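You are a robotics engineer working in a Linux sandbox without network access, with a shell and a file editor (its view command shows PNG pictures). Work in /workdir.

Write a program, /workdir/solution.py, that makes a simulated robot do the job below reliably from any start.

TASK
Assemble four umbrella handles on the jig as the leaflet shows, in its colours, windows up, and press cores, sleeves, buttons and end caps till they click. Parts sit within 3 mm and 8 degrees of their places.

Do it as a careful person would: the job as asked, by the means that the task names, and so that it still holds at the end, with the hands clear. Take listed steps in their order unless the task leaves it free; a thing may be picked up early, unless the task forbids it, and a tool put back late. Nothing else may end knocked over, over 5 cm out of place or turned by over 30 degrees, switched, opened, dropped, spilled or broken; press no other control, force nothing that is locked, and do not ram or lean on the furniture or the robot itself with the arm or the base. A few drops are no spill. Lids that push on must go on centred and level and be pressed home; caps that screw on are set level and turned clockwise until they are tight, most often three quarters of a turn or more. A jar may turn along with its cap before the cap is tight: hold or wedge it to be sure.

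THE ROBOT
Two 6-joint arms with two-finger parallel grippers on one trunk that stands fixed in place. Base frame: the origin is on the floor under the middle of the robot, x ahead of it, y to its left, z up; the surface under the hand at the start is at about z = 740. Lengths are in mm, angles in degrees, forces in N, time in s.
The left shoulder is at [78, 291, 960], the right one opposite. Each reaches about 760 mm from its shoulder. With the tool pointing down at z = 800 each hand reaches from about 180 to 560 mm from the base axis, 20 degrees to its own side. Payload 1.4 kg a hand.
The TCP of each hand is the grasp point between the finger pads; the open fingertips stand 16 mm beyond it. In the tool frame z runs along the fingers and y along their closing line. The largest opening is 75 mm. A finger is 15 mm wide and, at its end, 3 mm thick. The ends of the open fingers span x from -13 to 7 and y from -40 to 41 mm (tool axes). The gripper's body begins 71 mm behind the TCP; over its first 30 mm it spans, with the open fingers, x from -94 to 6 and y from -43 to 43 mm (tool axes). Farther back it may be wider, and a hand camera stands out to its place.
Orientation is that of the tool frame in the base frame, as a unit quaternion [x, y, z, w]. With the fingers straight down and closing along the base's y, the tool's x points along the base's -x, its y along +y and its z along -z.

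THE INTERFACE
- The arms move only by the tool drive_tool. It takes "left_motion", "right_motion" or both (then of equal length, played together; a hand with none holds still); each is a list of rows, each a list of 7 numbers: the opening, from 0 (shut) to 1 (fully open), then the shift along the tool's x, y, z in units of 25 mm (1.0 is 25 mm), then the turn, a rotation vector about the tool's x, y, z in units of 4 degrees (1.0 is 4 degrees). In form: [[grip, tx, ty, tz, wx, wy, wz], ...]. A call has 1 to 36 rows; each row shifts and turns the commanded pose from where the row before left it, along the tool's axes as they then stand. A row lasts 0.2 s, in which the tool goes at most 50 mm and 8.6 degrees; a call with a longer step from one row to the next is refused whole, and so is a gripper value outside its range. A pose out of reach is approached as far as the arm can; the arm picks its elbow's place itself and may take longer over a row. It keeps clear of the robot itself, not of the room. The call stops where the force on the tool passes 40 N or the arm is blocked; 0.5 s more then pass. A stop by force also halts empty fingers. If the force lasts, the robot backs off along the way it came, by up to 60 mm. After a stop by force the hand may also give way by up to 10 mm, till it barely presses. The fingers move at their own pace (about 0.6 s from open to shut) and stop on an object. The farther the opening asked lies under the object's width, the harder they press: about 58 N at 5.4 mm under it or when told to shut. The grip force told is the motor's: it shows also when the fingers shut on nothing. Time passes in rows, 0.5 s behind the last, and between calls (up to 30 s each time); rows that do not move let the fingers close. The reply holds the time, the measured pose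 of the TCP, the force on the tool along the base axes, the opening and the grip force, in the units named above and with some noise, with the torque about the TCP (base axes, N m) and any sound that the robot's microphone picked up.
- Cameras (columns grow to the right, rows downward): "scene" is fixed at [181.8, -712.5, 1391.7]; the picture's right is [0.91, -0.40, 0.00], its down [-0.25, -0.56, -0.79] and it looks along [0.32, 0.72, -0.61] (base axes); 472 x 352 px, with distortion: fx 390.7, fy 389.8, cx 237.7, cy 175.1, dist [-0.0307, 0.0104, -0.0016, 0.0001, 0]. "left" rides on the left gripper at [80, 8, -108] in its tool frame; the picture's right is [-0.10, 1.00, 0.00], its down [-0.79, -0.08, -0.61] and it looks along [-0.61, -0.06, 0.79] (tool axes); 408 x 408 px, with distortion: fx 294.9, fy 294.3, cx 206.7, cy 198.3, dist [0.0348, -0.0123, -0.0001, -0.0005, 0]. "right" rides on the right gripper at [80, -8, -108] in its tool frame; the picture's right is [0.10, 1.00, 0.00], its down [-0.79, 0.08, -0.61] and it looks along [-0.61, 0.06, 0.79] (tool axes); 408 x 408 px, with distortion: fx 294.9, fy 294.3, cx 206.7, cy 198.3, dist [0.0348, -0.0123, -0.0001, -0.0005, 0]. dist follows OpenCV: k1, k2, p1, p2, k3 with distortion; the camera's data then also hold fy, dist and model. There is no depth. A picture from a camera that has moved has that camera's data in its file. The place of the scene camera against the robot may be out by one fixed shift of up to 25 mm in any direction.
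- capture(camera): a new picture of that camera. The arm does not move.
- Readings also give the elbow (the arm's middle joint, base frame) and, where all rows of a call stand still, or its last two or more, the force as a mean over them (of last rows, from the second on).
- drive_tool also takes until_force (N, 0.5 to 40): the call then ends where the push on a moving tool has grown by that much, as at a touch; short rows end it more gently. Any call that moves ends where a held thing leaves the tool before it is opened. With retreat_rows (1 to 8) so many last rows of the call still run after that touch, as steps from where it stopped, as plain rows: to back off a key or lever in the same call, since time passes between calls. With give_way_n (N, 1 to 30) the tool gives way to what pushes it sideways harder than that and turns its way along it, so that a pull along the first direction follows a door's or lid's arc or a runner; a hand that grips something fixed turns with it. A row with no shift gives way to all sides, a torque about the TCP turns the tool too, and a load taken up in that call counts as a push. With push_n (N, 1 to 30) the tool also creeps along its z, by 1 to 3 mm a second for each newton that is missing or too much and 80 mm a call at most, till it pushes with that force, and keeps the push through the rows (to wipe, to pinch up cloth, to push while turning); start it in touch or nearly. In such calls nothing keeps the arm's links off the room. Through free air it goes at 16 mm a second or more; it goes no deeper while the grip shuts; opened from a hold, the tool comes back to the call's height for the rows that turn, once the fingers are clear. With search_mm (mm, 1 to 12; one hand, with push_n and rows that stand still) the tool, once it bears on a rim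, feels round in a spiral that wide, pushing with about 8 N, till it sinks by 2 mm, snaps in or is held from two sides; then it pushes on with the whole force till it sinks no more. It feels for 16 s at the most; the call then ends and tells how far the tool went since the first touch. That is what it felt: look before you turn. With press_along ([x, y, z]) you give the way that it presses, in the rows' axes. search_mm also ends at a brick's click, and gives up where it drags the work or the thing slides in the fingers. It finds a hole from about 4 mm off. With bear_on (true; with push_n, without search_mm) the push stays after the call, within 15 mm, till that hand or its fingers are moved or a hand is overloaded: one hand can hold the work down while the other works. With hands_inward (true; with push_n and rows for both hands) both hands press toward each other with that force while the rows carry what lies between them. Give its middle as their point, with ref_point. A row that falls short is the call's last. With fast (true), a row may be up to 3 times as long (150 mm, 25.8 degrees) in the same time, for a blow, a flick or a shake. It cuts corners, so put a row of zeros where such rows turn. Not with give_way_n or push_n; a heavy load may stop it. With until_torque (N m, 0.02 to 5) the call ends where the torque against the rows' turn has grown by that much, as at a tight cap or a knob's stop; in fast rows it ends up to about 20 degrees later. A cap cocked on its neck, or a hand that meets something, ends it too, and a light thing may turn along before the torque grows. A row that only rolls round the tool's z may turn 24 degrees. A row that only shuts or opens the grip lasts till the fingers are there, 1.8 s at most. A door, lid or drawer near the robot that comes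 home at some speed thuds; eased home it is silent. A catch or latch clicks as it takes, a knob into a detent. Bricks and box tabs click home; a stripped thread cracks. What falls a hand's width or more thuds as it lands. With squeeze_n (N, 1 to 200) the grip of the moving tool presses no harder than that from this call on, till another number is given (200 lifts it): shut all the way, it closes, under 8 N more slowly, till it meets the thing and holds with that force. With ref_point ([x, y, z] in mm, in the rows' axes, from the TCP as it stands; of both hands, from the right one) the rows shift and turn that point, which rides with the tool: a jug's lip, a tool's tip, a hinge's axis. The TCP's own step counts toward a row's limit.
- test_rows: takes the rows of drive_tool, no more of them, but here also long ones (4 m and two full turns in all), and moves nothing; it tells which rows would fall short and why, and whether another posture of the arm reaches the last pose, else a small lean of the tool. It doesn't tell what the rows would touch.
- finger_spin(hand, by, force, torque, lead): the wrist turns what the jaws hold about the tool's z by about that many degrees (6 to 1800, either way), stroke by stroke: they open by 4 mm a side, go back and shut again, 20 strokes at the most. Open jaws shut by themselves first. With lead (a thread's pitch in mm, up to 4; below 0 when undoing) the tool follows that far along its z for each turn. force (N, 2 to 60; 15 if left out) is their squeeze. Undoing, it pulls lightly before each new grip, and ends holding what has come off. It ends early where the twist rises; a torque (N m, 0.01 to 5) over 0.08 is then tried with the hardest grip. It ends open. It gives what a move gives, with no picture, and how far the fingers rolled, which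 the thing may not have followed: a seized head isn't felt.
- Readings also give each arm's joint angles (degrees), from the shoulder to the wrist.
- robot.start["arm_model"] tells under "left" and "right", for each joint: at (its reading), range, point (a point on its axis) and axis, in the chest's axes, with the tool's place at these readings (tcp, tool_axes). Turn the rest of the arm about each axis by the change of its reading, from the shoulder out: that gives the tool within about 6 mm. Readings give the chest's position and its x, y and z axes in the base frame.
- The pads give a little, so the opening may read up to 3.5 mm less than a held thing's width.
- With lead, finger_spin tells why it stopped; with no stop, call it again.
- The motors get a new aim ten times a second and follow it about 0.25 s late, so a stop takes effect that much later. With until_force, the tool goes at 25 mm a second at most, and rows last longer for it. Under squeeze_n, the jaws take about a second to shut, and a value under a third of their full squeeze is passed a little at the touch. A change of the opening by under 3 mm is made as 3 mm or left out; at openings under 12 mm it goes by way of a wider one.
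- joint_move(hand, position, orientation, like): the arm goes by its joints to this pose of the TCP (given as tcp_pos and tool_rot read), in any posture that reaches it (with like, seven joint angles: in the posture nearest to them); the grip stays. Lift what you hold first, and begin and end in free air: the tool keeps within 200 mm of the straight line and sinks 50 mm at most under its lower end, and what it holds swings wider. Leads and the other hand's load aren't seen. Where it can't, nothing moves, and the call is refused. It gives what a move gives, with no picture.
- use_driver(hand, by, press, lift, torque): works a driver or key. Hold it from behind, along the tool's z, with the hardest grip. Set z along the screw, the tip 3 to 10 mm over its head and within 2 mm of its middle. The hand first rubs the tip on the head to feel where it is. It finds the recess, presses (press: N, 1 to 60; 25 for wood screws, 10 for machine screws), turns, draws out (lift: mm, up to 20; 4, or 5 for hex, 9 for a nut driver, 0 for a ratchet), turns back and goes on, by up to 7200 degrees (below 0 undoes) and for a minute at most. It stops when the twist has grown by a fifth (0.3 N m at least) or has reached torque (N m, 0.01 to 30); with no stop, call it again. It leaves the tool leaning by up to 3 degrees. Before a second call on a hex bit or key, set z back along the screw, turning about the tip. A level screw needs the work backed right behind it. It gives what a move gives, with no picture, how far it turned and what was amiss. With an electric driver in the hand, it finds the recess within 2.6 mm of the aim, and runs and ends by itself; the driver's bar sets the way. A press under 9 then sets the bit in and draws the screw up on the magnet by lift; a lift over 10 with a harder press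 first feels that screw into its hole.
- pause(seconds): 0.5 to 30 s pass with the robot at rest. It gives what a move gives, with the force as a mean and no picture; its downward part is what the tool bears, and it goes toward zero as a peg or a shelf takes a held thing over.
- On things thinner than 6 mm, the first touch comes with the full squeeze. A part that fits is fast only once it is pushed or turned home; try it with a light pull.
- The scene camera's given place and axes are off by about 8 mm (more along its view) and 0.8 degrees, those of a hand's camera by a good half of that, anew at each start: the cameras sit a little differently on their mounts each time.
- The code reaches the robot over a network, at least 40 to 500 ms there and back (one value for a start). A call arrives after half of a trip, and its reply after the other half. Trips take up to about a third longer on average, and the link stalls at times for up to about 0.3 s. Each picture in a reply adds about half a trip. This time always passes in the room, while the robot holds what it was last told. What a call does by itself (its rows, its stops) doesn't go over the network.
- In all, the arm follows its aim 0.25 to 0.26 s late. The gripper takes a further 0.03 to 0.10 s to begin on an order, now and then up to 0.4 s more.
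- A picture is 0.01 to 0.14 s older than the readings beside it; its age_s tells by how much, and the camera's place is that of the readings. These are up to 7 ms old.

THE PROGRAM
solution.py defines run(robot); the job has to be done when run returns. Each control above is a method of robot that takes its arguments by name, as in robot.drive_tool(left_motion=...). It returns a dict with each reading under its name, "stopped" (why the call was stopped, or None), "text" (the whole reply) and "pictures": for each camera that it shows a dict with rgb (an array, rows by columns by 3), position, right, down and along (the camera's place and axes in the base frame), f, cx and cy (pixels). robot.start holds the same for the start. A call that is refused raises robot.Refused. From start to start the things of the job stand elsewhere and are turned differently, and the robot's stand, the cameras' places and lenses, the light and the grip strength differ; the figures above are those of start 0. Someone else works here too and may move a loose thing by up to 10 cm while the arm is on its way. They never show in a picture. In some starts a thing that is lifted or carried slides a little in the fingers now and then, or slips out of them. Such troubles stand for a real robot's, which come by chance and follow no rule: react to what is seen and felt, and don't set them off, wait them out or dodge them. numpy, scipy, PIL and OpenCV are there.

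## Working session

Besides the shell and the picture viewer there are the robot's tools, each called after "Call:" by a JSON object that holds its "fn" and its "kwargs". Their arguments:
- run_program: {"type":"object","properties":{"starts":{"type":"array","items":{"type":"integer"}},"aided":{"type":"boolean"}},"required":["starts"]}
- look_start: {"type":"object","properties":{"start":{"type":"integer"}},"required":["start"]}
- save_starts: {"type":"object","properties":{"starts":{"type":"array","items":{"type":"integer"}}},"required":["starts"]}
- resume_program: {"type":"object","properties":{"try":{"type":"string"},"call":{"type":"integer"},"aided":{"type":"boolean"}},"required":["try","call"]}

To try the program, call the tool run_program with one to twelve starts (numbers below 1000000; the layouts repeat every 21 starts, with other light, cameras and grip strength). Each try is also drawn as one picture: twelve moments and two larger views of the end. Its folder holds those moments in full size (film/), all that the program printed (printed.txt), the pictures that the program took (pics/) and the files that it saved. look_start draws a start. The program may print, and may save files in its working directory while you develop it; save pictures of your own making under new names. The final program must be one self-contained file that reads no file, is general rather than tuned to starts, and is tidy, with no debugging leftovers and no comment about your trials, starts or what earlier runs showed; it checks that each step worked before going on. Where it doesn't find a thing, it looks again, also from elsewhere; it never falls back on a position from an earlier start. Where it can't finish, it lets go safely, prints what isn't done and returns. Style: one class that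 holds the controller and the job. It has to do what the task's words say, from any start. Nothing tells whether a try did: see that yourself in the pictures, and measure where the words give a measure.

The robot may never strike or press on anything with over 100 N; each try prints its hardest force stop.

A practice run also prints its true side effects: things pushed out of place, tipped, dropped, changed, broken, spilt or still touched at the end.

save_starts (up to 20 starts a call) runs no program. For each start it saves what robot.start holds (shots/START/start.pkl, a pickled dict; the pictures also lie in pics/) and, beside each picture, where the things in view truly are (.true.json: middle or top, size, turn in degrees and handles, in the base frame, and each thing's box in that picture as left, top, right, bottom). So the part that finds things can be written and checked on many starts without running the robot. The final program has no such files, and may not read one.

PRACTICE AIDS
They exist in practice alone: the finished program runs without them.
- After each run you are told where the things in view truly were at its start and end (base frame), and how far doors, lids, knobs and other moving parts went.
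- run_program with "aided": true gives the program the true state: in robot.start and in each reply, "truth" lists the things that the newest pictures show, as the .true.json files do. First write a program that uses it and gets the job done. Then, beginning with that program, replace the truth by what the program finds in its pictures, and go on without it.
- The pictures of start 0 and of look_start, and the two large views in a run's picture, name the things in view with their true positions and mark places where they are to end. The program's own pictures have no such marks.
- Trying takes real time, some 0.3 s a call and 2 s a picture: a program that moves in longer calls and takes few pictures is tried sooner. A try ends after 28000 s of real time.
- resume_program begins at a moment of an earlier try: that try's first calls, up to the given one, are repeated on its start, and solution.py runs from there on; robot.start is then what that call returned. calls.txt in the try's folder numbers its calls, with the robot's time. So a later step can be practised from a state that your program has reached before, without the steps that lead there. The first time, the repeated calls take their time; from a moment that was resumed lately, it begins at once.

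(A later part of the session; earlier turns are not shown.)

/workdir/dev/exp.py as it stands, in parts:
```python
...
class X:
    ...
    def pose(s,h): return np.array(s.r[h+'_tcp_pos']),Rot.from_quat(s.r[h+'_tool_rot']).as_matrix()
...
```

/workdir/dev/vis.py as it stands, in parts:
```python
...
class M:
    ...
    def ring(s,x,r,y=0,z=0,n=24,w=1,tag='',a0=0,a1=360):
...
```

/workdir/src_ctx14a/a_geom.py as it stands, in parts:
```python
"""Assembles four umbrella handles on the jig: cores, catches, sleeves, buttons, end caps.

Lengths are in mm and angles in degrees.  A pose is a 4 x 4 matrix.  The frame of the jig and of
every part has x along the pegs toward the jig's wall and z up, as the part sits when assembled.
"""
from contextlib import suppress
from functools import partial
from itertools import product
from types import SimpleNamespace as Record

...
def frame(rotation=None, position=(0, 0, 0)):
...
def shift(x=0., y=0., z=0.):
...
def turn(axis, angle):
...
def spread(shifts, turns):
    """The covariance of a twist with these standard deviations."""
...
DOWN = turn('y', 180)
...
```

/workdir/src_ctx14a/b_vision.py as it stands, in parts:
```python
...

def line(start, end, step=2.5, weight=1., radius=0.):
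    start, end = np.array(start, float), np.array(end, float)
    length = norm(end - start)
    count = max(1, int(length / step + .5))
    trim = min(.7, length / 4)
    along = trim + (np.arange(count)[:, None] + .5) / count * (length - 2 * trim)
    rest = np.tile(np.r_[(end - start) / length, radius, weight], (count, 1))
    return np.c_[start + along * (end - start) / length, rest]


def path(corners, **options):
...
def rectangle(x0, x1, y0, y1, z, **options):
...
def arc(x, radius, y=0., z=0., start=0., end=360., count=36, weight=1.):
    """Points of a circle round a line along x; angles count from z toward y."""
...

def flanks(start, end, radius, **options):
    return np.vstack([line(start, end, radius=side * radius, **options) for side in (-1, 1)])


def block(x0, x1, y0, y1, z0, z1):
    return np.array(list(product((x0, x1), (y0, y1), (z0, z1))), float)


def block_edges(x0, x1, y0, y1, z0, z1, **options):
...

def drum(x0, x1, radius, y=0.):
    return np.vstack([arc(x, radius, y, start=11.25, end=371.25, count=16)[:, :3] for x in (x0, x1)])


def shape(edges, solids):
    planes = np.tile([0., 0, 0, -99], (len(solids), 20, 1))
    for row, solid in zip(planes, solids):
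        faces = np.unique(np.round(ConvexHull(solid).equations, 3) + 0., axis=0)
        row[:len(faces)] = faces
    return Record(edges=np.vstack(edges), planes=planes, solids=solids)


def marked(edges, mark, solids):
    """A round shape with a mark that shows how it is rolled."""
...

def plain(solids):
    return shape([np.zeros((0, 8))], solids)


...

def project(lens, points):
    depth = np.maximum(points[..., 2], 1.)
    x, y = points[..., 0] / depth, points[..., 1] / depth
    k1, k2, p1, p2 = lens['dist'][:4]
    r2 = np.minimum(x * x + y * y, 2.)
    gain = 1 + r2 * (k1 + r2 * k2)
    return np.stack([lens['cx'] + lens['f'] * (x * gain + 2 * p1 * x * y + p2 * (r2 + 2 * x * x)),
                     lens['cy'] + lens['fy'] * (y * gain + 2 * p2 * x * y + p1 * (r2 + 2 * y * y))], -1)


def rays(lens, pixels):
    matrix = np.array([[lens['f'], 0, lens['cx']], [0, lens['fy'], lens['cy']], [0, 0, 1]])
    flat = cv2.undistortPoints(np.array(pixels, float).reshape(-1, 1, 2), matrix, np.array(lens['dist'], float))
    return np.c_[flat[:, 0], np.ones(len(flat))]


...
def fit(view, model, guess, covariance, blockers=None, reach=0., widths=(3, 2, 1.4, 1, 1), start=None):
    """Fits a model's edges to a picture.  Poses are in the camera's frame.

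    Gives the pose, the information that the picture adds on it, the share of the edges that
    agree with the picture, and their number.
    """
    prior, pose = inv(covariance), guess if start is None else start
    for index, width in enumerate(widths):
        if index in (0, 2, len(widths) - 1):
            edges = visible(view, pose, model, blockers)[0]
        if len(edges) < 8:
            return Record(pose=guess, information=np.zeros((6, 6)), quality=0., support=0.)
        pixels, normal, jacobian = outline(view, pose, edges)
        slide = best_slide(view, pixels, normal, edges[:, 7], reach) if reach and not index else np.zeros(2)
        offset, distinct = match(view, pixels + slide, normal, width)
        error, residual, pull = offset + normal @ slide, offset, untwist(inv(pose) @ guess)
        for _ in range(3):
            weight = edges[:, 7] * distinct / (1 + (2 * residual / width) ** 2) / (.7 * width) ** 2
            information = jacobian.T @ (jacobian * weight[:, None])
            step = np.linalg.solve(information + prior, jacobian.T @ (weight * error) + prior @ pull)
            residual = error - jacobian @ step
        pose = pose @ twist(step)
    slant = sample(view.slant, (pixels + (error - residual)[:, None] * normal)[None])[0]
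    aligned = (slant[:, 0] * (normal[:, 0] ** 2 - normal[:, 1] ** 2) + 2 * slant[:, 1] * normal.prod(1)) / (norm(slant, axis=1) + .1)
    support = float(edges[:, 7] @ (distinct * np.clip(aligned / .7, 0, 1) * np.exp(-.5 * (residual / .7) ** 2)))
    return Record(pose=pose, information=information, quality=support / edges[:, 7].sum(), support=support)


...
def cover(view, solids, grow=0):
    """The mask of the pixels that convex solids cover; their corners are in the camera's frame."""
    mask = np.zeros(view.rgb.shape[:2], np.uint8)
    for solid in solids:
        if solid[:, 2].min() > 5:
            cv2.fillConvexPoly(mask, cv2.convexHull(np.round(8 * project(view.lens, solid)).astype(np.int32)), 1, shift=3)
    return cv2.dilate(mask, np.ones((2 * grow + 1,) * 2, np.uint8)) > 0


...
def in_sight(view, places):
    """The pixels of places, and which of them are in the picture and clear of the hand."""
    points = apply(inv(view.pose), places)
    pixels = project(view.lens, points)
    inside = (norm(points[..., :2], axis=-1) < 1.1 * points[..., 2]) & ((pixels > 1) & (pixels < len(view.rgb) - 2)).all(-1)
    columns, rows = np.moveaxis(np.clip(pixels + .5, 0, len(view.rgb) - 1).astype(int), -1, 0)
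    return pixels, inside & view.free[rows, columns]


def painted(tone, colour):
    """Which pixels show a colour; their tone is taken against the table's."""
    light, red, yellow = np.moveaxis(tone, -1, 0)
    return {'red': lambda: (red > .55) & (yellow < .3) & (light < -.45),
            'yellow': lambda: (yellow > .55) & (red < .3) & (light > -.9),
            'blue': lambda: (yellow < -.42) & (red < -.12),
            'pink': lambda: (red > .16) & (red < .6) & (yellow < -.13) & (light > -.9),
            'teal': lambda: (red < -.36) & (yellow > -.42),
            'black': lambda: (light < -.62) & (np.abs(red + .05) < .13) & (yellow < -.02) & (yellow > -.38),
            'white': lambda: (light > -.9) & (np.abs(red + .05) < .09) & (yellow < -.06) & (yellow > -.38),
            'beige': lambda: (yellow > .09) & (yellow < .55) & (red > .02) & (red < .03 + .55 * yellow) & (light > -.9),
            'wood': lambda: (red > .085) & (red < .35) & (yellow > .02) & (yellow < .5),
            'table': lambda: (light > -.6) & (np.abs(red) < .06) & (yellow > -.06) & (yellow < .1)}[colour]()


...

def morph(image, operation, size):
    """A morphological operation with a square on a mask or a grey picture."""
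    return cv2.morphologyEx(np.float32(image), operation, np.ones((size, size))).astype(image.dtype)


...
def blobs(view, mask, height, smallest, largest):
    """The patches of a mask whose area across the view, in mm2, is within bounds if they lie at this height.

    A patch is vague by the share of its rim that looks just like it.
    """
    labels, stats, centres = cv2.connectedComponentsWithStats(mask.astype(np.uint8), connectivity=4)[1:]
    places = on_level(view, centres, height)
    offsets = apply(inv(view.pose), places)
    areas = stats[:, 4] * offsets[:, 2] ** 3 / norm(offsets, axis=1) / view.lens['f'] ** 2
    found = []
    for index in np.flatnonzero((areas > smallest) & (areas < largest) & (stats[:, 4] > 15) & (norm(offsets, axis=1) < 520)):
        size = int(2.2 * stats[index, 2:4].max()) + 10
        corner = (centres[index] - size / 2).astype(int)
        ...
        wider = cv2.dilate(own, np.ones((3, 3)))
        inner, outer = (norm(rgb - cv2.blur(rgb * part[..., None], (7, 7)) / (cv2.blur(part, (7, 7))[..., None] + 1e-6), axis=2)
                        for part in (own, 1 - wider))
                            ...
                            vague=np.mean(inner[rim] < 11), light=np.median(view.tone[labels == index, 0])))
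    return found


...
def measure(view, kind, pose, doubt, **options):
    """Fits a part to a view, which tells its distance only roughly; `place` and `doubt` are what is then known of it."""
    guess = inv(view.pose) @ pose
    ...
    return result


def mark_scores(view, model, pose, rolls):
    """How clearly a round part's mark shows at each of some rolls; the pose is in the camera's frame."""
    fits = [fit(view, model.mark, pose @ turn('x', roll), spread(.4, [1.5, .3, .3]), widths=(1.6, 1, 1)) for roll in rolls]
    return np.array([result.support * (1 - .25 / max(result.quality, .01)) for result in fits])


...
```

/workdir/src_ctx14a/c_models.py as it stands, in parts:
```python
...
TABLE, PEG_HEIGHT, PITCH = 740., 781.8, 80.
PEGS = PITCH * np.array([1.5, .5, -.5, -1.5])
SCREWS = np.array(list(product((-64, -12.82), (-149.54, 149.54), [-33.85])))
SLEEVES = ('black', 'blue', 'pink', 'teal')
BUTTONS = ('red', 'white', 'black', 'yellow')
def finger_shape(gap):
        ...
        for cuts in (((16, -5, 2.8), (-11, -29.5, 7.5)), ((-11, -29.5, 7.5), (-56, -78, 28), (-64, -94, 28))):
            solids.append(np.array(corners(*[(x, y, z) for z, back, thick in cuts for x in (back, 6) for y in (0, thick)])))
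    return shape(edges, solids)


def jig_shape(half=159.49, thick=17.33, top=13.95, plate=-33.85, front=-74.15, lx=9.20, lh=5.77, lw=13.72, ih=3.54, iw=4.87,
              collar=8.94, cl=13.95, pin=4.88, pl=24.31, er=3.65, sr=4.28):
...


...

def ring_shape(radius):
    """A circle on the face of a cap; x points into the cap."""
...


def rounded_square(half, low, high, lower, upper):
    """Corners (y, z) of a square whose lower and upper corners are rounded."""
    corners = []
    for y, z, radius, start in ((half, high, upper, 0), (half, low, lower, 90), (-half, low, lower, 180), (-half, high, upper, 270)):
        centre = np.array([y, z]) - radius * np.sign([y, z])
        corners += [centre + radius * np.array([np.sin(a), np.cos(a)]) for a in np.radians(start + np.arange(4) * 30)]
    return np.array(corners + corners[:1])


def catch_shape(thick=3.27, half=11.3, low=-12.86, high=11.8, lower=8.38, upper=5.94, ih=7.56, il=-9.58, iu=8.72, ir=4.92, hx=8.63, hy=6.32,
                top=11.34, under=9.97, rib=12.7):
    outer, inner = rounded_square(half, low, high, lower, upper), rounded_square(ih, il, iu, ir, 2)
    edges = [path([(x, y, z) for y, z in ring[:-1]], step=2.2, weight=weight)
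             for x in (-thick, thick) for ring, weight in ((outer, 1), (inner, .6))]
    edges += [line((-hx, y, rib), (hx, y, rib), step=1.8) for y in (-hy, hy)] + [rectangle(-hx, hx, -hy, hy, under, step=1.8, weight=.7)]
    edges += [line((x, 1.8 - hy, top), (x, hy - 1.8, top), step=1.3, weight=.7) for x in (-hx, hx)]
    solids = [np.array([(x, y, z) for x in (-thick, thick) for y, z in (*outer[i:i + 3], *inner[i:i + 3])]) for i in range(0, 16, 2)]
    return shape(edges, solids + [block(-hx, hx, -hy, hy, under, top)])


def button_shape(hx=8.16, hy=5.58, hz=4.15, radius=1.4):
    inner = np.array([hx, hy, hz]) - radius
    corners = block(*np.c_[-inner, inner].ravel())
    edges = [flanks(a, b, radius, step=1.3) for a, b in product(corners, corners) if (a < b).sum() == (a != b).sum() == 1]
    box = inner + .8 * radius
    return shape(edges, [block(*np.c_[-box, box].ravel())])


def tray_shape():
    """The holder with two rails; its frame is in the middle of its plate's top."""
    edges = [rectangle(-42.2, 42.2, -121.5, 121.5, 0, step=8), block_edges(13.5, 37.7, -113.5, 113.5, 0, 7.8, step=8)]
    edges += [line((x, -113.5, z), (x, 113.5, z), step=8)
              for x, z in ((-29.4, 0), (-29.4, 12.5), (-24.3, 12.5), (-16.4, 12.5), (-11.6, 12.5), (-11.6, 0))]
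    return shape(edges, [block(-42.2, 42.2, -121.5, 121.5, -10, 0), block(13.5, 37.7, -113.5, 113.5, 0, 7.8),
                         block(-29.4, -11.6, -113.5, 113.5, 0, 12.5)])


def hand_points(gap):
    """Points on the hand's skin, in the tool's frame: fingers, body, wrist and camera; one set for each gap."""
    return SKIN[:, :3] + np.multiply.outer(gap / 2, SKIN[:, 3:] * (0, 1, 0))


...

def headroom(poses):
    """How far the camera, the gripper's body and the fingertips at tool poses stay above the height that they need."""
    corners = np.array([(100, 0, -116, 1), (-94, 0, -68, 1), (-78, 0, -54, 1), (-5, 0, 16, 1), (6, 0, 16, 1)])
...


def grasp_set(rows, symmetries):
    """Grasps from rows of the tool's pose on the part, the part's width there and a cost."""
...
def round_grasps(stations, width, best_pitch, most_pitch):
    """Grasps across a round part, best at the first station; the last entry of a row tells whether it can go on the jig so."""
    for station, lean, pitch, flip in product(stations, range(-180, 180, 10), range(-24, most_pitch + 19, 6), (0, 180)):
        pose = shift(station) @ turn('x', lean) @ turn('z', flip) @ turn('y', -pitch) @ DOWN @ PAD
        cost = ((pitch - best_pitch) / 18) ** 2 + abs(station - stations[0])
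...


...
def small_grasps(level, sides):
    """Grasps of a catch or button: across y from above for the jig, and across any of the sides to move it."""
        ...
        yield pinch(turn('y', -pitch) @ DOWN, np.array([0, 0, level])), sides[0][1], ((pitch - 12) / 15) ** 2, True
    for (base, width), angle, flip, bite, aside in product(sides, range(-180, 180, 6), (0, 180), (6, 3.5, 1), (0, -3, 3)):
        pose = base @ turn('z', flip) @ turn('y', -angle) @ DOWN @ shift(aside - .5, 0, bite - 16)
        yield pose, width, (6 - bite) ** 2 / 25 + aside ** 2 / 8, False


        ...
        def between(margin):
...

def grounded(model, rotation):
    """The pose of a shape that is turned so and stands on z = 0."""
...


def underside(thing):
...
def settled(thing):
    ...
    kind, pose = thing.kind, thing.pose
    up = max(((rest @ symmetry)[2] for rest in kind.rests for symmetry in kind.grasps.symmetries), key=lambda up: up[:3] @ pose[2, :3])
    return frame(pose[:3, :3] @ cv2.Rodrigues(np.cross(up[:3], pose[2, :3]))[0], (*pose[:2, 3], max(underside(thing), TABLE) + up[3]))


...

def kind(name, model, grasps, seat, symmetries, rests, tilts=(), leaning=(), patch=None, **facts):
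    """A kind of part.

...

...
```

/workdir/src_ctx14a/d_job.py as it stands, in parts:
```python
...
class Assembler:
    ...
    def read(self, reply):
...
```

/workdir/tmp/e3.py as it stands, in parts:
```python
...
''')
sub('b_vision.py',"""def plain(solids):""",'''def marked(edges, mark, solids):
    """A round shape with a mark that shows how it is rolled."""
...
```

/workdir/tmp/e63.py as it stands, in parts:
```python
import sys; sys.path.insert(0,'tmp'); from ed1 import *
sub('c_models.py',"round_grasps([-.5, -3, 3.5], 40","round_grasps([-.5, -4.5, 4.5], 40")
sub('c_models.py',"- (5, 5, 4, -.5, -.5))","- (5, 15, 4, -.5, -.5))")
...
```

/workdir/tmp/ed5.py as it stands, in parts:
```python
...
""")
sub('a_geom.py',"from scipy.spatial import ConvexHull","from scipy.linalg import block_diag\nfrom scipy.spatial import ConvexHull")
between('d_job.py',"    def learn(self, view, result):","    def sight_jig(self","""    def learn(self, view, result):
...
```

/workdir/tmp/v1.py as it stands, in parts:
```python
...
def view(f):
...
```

```bash
cd /workdir && cat > tmp/t1.py <<'EOF'
import sys; sys.path.insert(0,'tmp'); from ed1 import *
f='a_geom.py'
between(f,'"""Assembles four','from contextlib','''"""Assembles four umbrella handles on the jig: cores, catches, sleeves, buttons, end caps.

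The hand cameras find the parts by their colours and edges.  Every sight of the jig also tells where
the soft arms truly are.  Each part is felt into its mate and pressed till its click is heard.

Lengths are in mm and angles in degrees.  A pose is a 4 x 4 matrix.  The frame of the jig and of
every part has x along the pegs toward the jig's wall and z up, as the part sits when assembled.
"""
''')
sub(f,'''def line(start, end, step=2.5, weight=1., radius=0.):
''','''def line(start, end, step=2.5, weight=1., radius=0.):
    """Points of a straight edge."""
''')
sub(f,'''def flanks(start, end, radius, **options):
''','''def flanks(start, end, radius, **options):
    """Points of both outlines of a cylinder round a line."""
''')
sub(f,'''def block(x0, x1, y0, y1, z0, z1):
''','''def block(x0, x1, y0, y1, z0, z1):
    """The corners of a box."""
''')
sub(f,'''def drum(x0, x1, radius, y=0.):
''','''def drum(x0, x1, radius, y=0.):
    """The corners of a prism that stands for a cylinder along x."""
''')
sub(f,'''def shape(edges, solids):
''','''def shape(edges, solids):
    """A shape from lists of edge points and of its solids' corners."""
''')
sub(f,'''def plain(solids):
''','''def plain(solids):
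    """A shape with no edges to look for."""
''')
f='b_vision.py'
sub(f,'''def project(lens, points):
''','''def project(lens, points):
    """The pixels of points in the camera's frame."""
''')
sub(f,'''def rays(lens, pixels):
''','''def rays(lens, pixels):
    """The directions of pixels in the camera's frame."""
''')
sub(f,'''    aligned = (slant[:, 0] * (normal[:, 0] ** 2 - normal[:, 1] ** 2) + 2 * slant[:, 1] * normal.prod(1)) / (norm(slant, axis=1) + .1)
''','''    aligned = slant[:, 0] * (normal[:, 0] ** 2 - normal[:, 1] ** 2) + 2 * slant[:, 1] * normal.prod(1)
    aligned /= norm(slant, axis=1) + .1
''')
sub(f,'''            cv2.fillConvexPoly(mask, cv2.convexHull(np.round(8 * project(view.lens, solid)).astype(np.int32)), 1, shift=3)
''','''            corners = np.round(8 * project(view.lens, solid)).astype(np.int32)
            cv2.fillConvexPoly(mask, cv2.convexHull(corners), 1, shift=3)
''')
sub(f,'''    inside = (norm(points[..., :2], axis=-1) < 1.1 * points[..., 2]) & ((pixels > 1) & (pixels < len(view.rgb) - 2)).all(-1)
''','''    ahead = norm(points[..., :2], axis=-1) < 1.1 * points[..., 2]
    inside = ((pixels > 1) & (pixels < len(view.rgb) - 2)).all(-1)
''')
sub(f,"return pixels, inside & view.free","return pixels, ahead & inside & view.free")
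between(f,"    return {'red': lambda","def morph(",'''    tests = {
        'red': lambda: (red > .55) & (yellow < .3) & (light < -.45),
        'yellow': lambda: (yellow > .55) & (red < .3) & (light > -.9),
        'blue': lambda: (yellow < -.42) & (red < -.12),
        'pink': lambda: (red > .16) & (red < .6) & (yellow < -.13) & (light > -.9),
        'teal': lambda: (red < -.36) & (yellow > -.42),
        'black': lambda: (light < -.62) & (np.abs(red + .05) < .13) & (yellow < -.02) & (yellow > -.38),
        'white': lambda: (light > -.9) & (np.abs(red + .05) < .09) & (yellow < -.06) & (yellow > -.38),
        'beige': lambda: (yellow > .09) & (yellow < .55) & (red > .02) & (red < .03 + .55 * yellow) & (light > -.9),
        'wood': lambda: (red > .085) & (red < .35) & (yellow > .02) & (yellow < .5),
        'table': lambda: (light > -.6) & (np.abs(red) < .06) & (yellow > -.06) & (yellow < .1)}
    return tests[colour]()


def patches(view, colour):
    """Masks of a colour off the hand.  The pale colours are hard to tell, so they get two, made in different ways."""
    tone, masks = view.tone, [painted(view.tone, colour)]
    if colour in ('white', 'beige'):
        light, red, yellow = np.moveaxis(tone, -1, 0)
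        coarse = cv2.medianBlur(np.clip(128 + tone[::4, ::4] * (90, 300, 300), 0, 255).astype(np.uint8), 17)
        ground = (cv2.resize(coarse, view.free.shape) - 128.) / (90, 300, 300)
        darker, warmer = ground[..., 0] - light, yellow - ground[..., 2]
        if colour == 'beige':
            ridge = morph(red + yellow, cv2.MORPH_TOPHAT, 35) > .1
            tinted = (red + yellow > .05) & (red > .02) & (red < .06 + .55 * yellow) & (yellow < .6) & (light > -1.8)
            masks = [ridge & tinted, painted(tone - np.clip(ground[..., 2:], 0, .075) * (0, .5, 1), colour)]
        else:
            distinct = masks[0] & ((warmer < -.07) | (np.abs(darker) > .1))
            grey = (ground[..., 2] < -.09) & (darker + 4 * warmer > .26) & (yellow < -.04) & (light > -1)
            masks = [morph(distinct, cv2.MORPH_CLOSE, 3), morph(grey, cv2.MORPH_OPEN, 7)]
    return [mask & view.free for mask in masks]


''')
sub(f,'''    found = []
    for index in np.flatnonzero((areas > smallest) & (areas < largest) & (stats[:, 4] > 15) & (norm(offsets, axis=1) < 520)):
''','''    fitting, found = (areas > smallest) & (areas < largest) & (stats[:, 4] > 15) & (norm(offsets, axis=1) < 520), []
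    for index in np.flatnonzero(fitting):
''')
between(f,"        inner, outer = (norm(rgb","    return found",'''        means = (cv2.blur(rgb * part[..., None], (7, 7)) / (cv2.blur(part, (7, 7))[..., None] + 1e-6)
                 for part in (own, 1 - wider))
        inner, outer = (norm(rgb - mean, axis=2) for mean in means)
        cut, rim = (wider > free).any(), cv2.dilate(own, np.ones((5, 5))) > wider
        found.append(Record(view=view, pixel=centres[index], place=places[index], range=offsets[index, 2] + 150 * cut,
                            cut=cut, corner=corner, own=(own + wider * (inner < outer)) > 0, free=free > 0,
                            vague=np.mean(inner[rim] < 11), light=np.median(view.tone[labels == index, 0])))
''')
sub(f,'''"""Fits a part to a view, which tells its distance only roughly; `place` and `doubt` are what is then known of it."""''','''"""Fits a part to a view, which tells its distance only roughly; `place` and `doubt` are what is then known."""''')
sub(f,'''    fits = [fit(view, model.mark, pose @ turn('x', roll), spread(.4, [1.5, .3, .3]), widths=(1.6, 1, 1)) for roll in rolls]
''','''    doubt = spread(.4, [1.5, .3, .3])
    fits = [fit(view, model.mark, pose @ turn('x', roll), doubt, widths=(1.6, 1, 1)) for roll in rolls]
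''')
s=open('src/'+f).read().rstrip('\n')+'\n\n\n'; open('src/'+f,'w').write(s)

f='c_models.py'
sub(f,'''            solids.append(np.array(corners(*[(x, y, z) for z, back, thick in cuts for x in (back, 6) for y in (0, thick)])))
''','''            points = [(x, y, z) for z, back, thick in cuts for x in (back, 6) for y in (0, thick)]
            solids.append(np.array(corners(*points)))
''')
between(f,"def jig_shape(","def ring_shape(",'''def jig_shape():
    """The jig: a wall with labels on its top and four pegs on its face, on a plate with four screws."""
    half, thick, top, plate, front = 159.49, 17.33, 13.95, -33.85, -74.15
    collar, shoulder, peg, tip = 8.94, -13.95, 4.88, -24.31
    edges = [line((x, -half, z), (x, half, z), step=7, weight=weight)
             for x, z, weight in ((0, top, .5), (thick, top, .5), (front, plate, .5), (0, plate, .2))]
    edges += [path([(thick, y, top), (0, y, top), (0, y, plate), (front, y, plate)], step=4) for y in (-half, half)]
    edges += [arc(z, 4.28, y, x, count=10, weight=.5)[:, [2, 1, 0, 5, 4, 3, 6, 7]] for x, y, z in SCREWS]
    solids = [block(0, thick, -half, half, plate, top), block(front, thick, -half, half, plate - 8, plate)]
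    for y in PEGS:
        edges += [rectangle(3.43, 14.97, y - 13.72, y + 13.72, top), rectangle(5.66, 12.74, y - 4.87, y + 4.87, top),
                  flanks((shoulder, y, 0), (0, y, 0), collar, step=3.3),
                  flanks((tip, y, 0), (shoulder, y, 0), peg, step=3.3),
                  arc(shoulder, collar, y, count=14, weight=.5), arc(tip, 3.65, y, count=8, weight=.5)]
        solids += [drum(shoulder, 0, collar, y), drum(tip, shoulder, peg, y)]
    return shape(edges, solids)


def core_shape():
    """A core: a drum with a flat and the catch's slot on top, and a stem behind it."""
    front, back, tail, radius, rim, stem = 26.46, -1.96, -26.46, 16.76, 16.37, 5.68
    flat, flat_back, flat_front = 11.81, 2.45, 21.36
    edges = [flanks((back, 0, 0), (front - 1, 0, 0), radius, step=2), flanks((tail, 0, 0), (back, 0, 0), stem, step=2),
             arc(front, rim), arc(back, 16.66), arc(tail, stem, start=-80, end=80, count=7, weight=.6)]
    slot = [rectangle(7.84, 16.07, -12.35, 12.35, flat, step=2, weight=.7),
            rectangle(flat_back, flat_front, -12.64, 12.64, flat, step=2, weight=.4)]
    body = np.minimum(drum(flat_back, flat_front, radius), (np.inf, np.inf, flat))
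    solids = [body, drum(back, flat_back, radius), drum(flat_front, front, rim), drum(tail, back, stem)]
    return marked(edges, slot, solids)


def sleeve_shape():
    """A sleeve: a tube with the button's window on top, and a boss for the cap behind it."""
    front, back, tail, radius, brim, boss = 42., -35.6, -42., 18.85, 19.15, 8.55
    window_back, window_front, half = 17.25, 35.5, 6.8
    angle, sill = np.degrees(np.arcsin(half / radius)), np.sqrt(radius ** 2 - half ** 2)
    edges = [flanks((back + 2, 0, 0), (front - 1, 0, 0), 19.75, step=3.5), arc(front, 19.45),
             arc(back, brim, weight=.6), arc(tail, boss, count=20, weight=.6),
             flanks((tail, 0, 0), (back, 0, 0), boss, weight=.6)]
    window = [arc(x, radius, start=-.7 * angle, end=.7 * angle, count=8) for x in (window_back, window_front)]
    window += [line((window_back + 2, y, sill), (window_front - 2, y, sill), step=1.3) for y in (-half, half)]
    return marked(edges, window, [drum(back, front, brim), drum(tail, back, boss)])


def cap_shape():
    """An end cap: a thick disc."""
    front, back, rim, brim = 6.5, -5.8, 19.8, 19.
    edges = [flanks((back + 1, 0, 0), (front, 0, 0), 20., step=1.5),
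             arc(front, rim, count=48), arc(back, brim, count=48)]
    return shape(edges, [np.vstack([drum(front, front, rim), drum(back, back, brim)])])


''')
between(f,"def rounded_square(","def hand_points(",'''def rounded_square(half, low, high, lower, upper):
    """Corners (y, z) of a square whose lower and upper corners are rounded."""
    corners, bends = [], ((half, high, upper), (half, low, lower), (-half, low, lower), (-half, high, upper))
    for quarter, (y, z, radius) in enumerate(bends):
        centre, angles = np.array([y, z]) - radius * np.sign([y, z]), np.radians(90 * quarter + 30 * np.arange(4))
        corners += list(centre + radius * np.c_[np.sin(angles), np.cos(angles)])
    return np.array(corners + corners[:1])


def catch_shape():
    """A catch: a square ring under a flat head that takes the button."""
    thick, long, wide, under, top, rib = 3.27, 8.63, 6.32, 9.97, 11.34, 12.7
    outer, inner = rounded_square(11.3, -12.86, 11.8, 8.38, 5.94), rounded_square(7.56, -9.58, 8.72, 4.92, 2)
    edges = [path([(x, y, z) for y, z in ring[:-1]], step=2.2, weight=weight)
             for x in (-thick, thick) for ring, weight in ((outer, 1), (inner, .6))]
    edges += [line((-long, y, rib), (long, y, rib), step=1.8) for y in (-wide, wide)]
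    edges += [rectangle(-long, long, -wide, wide, under, step=1.8, weight=.7)]
    edges += [line((x, 1.8 - wide, top), (x, wide - 1.8, top), step=1.3, weight=.7) for x in (-long, long)]
    solids = [np.array([(x, y, z) for x in (-thick, thick) for y, z in (*outer[i:i + 3], *inner[i:i + 3])])
              for i in range(0, 16, 2)]
    return shape(edges, solids + [block(-long, long, -wide, wide, under, top)])


def button_shape():
    """A button: a box with rounded edges."""
    radius = 1.4
    inner = np.array([8.16, 5.58, 4.15]) - radius
    corners, box = block(*np.c_[-inner, inner].ravel()), inner + .8 * radius
    edges = [flanks(a, b, radius, step=1.3)
             for a, b in product(corners, corners) if (a < b).sum() == (a != b).sum() == 1]
    return shape(edges, [block(*np.c_[-box, box].ravel())])


def tray_shape():
    """The holder with two rails; its frame is in the middle of its plate's top."""
    rail = 13.5, 37.7, -113.5, 113.5, 0, 7.8
    edges = [rectangle(-42.2, 42.2, -121.5, 121.5, 0, step=8), block_edges(*rail, step=8)]
    edges += [line((x, -113.5, z), (x, 113.5, z), step=8)
              for x, z in ((-29.4, 0), (-29.4, 12.5), (-24.3, 12.5), (-16.4, 12.5), (-11.6, 12.5), (-11.6, 0))]
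    solids = [block(-42.2, 42.2, -121.5, 121.5, -10, 0), block(*rail), block(-29.4, -11.6, -113.5, 113.5, 0, 12.5)]
    return shape(edges, solids)


# ---------------------------------------------------------------------------------- grasps

''')
between(f,"def hand_points(","def headroom(",'''FINGER_CUTS = ((16, -5, 2.8), (12, -9, 3.5), (7, -13.5, 4.4), (1, -18.5, 5.4), (-7, -26, 6.8), (-16, -34, 9.5),
               (-26, -43, 13.7), (-38, -57, 18.5), (-54, -78, 23))      # z, x of the finger's back, its thickness
# Points on fingers, body, wrist and camera, in the tool's frame, each with the side that it opens to.
SKIN = np.array([(x, side * y, z, side) for z, back, thick in FINGER_CUTS
                 for x in np.linspace(back, 6.2, 3 if z > 10 else 5) for side in (-1, 1) for y in (0, thick)]
                + list(product((-94, -69, -44, -19, 7), (-46, -23, 0, 23, 46), [-68], [0]))
                + list(product((-94, -44, 7), (-46, 46), [-101], [0]))
                + list(product((-80, -8), (-32, 0, 32), (-135, -175), [0]))
                + [(x, y, z, 0) for x, z in ((62, -86), (96, -112), (112, -136), (35, -112))
                   for y in (-32, -11, 11, 32)], float)
LEANS = np.array([turn('z', yaw) @ turn('y', -pitch) @ turn('x', side) @ DOWN
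                  for yaw in range(-120, 121, 10) for pitch in range(-18, 49, 6) for side in range(-36, 37, 9)])
PAD = shift(3.55, 0, -7)        # the tool's place from where its pads meet a round part


def hand_points(gap):
    """Points on the hand's skin, in the tool's frame; one set for each gap."""
    return SKIN[:, :3] + np.multiply.outer(gap / 2, SKIN[:, 3:] * (0, 1, 0))


''')
sub(f,'''"""How far the camera, the gripper's body and the fingertips at tool poses stay above the height that they need."""''','''"""The greatest height of a table over which camera, gripper and fingertips have room at tool poses."""''')
sub(f,'''    """Grasps across a round part, best at the first station; the last entry of a row tells whether it can go on the jig so."""
    for station, lean, pitch, flip in product(stations, range(-180, 180, 10), range(-24, most_pitch + 19, 6), (0, 180)):
''','''    """Grasps across a round part, best at the first station; a row ends with whether it can go on the jig so."""
    leans, pitches = range(-180, 180, 10), range(-24, most_pitch + 19, 6)
    for station, lean, pitch, flip in product(stations, leans, pitches, (0, 180)):
''')
sub(f,'''    for (base, width), angle, flip, bite, aside in product(sides, range(-180, 180, 6), (0, 180), (6, 3.5, 1), (0, -3, 3)):
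''','''    angles, bites, asides = range(-180, 180, 6), (6, 3.5, 1), (0, -3, 3)
    for (base, width), angle, flip, bite, aside in product(sides, angles, (0, 180), bites, asides):
''')
sub(f,"def grounded(","# ---------------------------------------------------------------------------------- parts\n\n\ndef grounded(")
sub(f,'''    up = max(((rest @ symmetry)[2] for rest in kind.rests for symmetry in kind.grasps.symmetries), key=lambda up: up[:3] @ pose[2, :3])
    return frame(pose[:3, :3] @ cv2.Rodrigues(np.cross(up[:3], pose[2, :3]))[0], (*pose[:2, 3], max(underside(thing), TABLE) + up[3]))
''','''    ups = [(rest @ symmetry)[2] for rest in kind.rests for symmetry in kind.grasps.symmetries]
    up = max(ups, key=lambda row: row[:3] @ pose[2, :3])
    rotation = pose[:3, :3] @ cv2.Rodrigues(np.cross(up[:3], pose[2, :3]))[0]
    return frame(rotation, (*pose[:2, 3], max(underside(thing), TABLE) + up[3]))
''')
between(f,"def kind(",None,'''def part_kind(name, model, grasps, seat, symmetries, rests=(), tilts=(), leaning=(), patch=None, **facts):
    """A kind of part.

    It goes to its `seat` (from the peg's root) along `way`, `nose` first, with so much `play` to the sides and most
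    easily a little `aside`.  It is clear of its mate `clear` before the seat, meets it at `entry`, is surely in it at
    `inside`, rides in high by `lift` and is let go at `short`.  It lies turned by one of `rests`, or `leaning` on a
    rail; let go at one of `tilts`, it rights itself.  Its `patch` shows its colour, with an `area` within bounds.
    A `keyed` kind has to be rolled right.  Parts of an `upset` kind may lie flat or the wrong way round.
    """
    rows = list(grasps)
    rests, leaning, tilts = ([grounded(model, rotation) for rotation in turns]
                             for turns in ([np.eye(4), *rests], leaning, [np.eye(4), *tilts]))
    return Record(name=name, shape=model, seat=np.array(seat), rests=rests, leaning=leaning, tilts=tilts,
                  grasps=grasp_set([row[:3] for row in rows], symmetries),
                  fitting=grasp_set([row[:3] for row in rows if row[3]], symmetries),
                  patch=patch or model.solids, middle=patch[0].mean(0) if patch else np.zeros(3),
                  keyed=hasattr(model, 'mark'), upset=False, **facts)


def part_kinds():
    """The kinds of parts by their names, in the leaflet's order."""
    same, half = np.eye(4), turn('z', 180)
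    pushed = partial(part_kind, way=np.array([1., 0, 0]), round=True, short=0., lift=0., contrast=(1., 1.),
                     play=(1.2, 1.2), tolerance=(2, .5, .5, 2, 1.5, 1.5), symmetries=[same])
    lowered = partial(part_kind, way=np.array([0., 0, -1]), round=False, aside=(0, 0), lift=0.)
    catch_sides = [(same, 22.5), (shift(z=10) @ turn('z', 90), 17.2)]
    button_sides = [(same, 11.2), (turn('z', 90), 16.3), (turn('x', 90), 8.4)]
    kinds = [
        pushed('core', core_shape(), round_grasps([9], 33.2, 25, 42), colours=['black'] * 4, area=(700, 2200),
               seat=(-41.8, 0, 0), nose=26.5, clear=20, entry=9, inside=5.8, aside=(0, .3)),
        lowered('catch', catch_shape(), small_grasps(-1., catch_sides), colours=['beige'] * 4, area=(90, 750),
                seat=(-29.85, 0, 4.2), nose=13, clear=32, entry=21.3, inside=18.1, short=10.5,
                play=(.75, 2), tolerance=(.4, .9, 1.5, 3, 2, 1.5), contrast=(.7, 2.5),
                symmetries=[same, half], rests=[turn('y', 77), turn('x', 90)],
                tilts=[turn(axis, side * angle) for axis, angle in (('x', 15), ('y', 6)) for side in (-1, 1)]),
        pushed('sleeve', sleeve_shape(), round_grasps([-4], 39.3, 14, 42), colours=SLEEVES, area=(1300, 4300),
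               seat=(-55.6, 0, 0), nose=42, clear=62, entry=30.2, inside=27, aside=(0, .8), lift=2.2),
        lowered('button', button_shape(), small_grasps(.3, button_sides), colours=BUTTONS, area=(55, 400),
                seat=(-29.5, 0, 21), nose=4.2, clear=16, entry=4., inside=2.6, short=0.,
                play=(1, 1), tolerance=(.5, .5, 1.2, 3, 3, 1.5), contrast=(.6, 3),
                symmetries=[same, half, turn('x', 180), turn('y', 180)], rests=[turn('x', 90), turn('y', 90)],
                leaning=[turn('x', 40), turn('y', 25), turn('y', 50)],
                tilts=[turn(axis, side * 22) for axis in 'xy' for side in (-1, 1)]),
        pushed('cap', cap_shape(), round_grasps([-.5, -4.5, 4.5], 40, 30, 54), colours=['white'] * 4, area=(130, 800),
               seat=(-97.8, 0, 0), nose=6.5, clear=20, entry=6.5, inside=4.6, aside=(0, -.6),
               symmetries=[turn('x', roll) for roll in (-20, -10, 10, 20, *range(-180, 180, 30))],
               patch=[np.vstack([arc(x, 20, start=-52, end=52, count=7)[:, :3] for x in (-4, 6)])])]
    return {kind.name: kind for kind in kinds}


''')
EOF
python tmp/t1.py && awk 'length>120{print FILENAME": "$0}' src/[abc]_*.py
```

```text
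Traceback (most recent call last):
  File "/workdir/tmp/t1.py", line 12, in <module>
    sub(f,'''def line(start, end, step=2.5, weight=1., radius=0.):
    ~~~^^^^^^^^^^^^^^^^^^^^^^^^^^^^^^^^^^^^^^^^^^^^^^^^^^^^^^^^^^^
  File "/workdir/tmp/ed1.py", line 3, in sub
    s=open('src/'+f).read(); assert s.count(a)>=1,(f,a); assert n!=1 or s.count(a)==1,(f,a,s.count(a)); open('src/'+f,'w').write(s.replace(a,b))
                                    ^^^^^^^^^^^^^
AssertionError: ('a_geom.py', 'def line(start, end, step=2.5, weight=1., radius=0.):\n')
```

```bash
cd /workdir && cp src_ctx14a/* src/ && python - <<'EOF'
s=open('tmp/t1.py').read()
s=s.replace("f='b_vision.py'\n","").replace("sub(f,'''def line(start","f='b_vision.py'\nsub(f,'''def line(start",1)
open('tmp/t1.py','w').write(s)
EOF
python tmp/t1.py && awk 'length>120{print FILENAME": "$0}' src/[abc]_*.py
```

```text
(no output)
```

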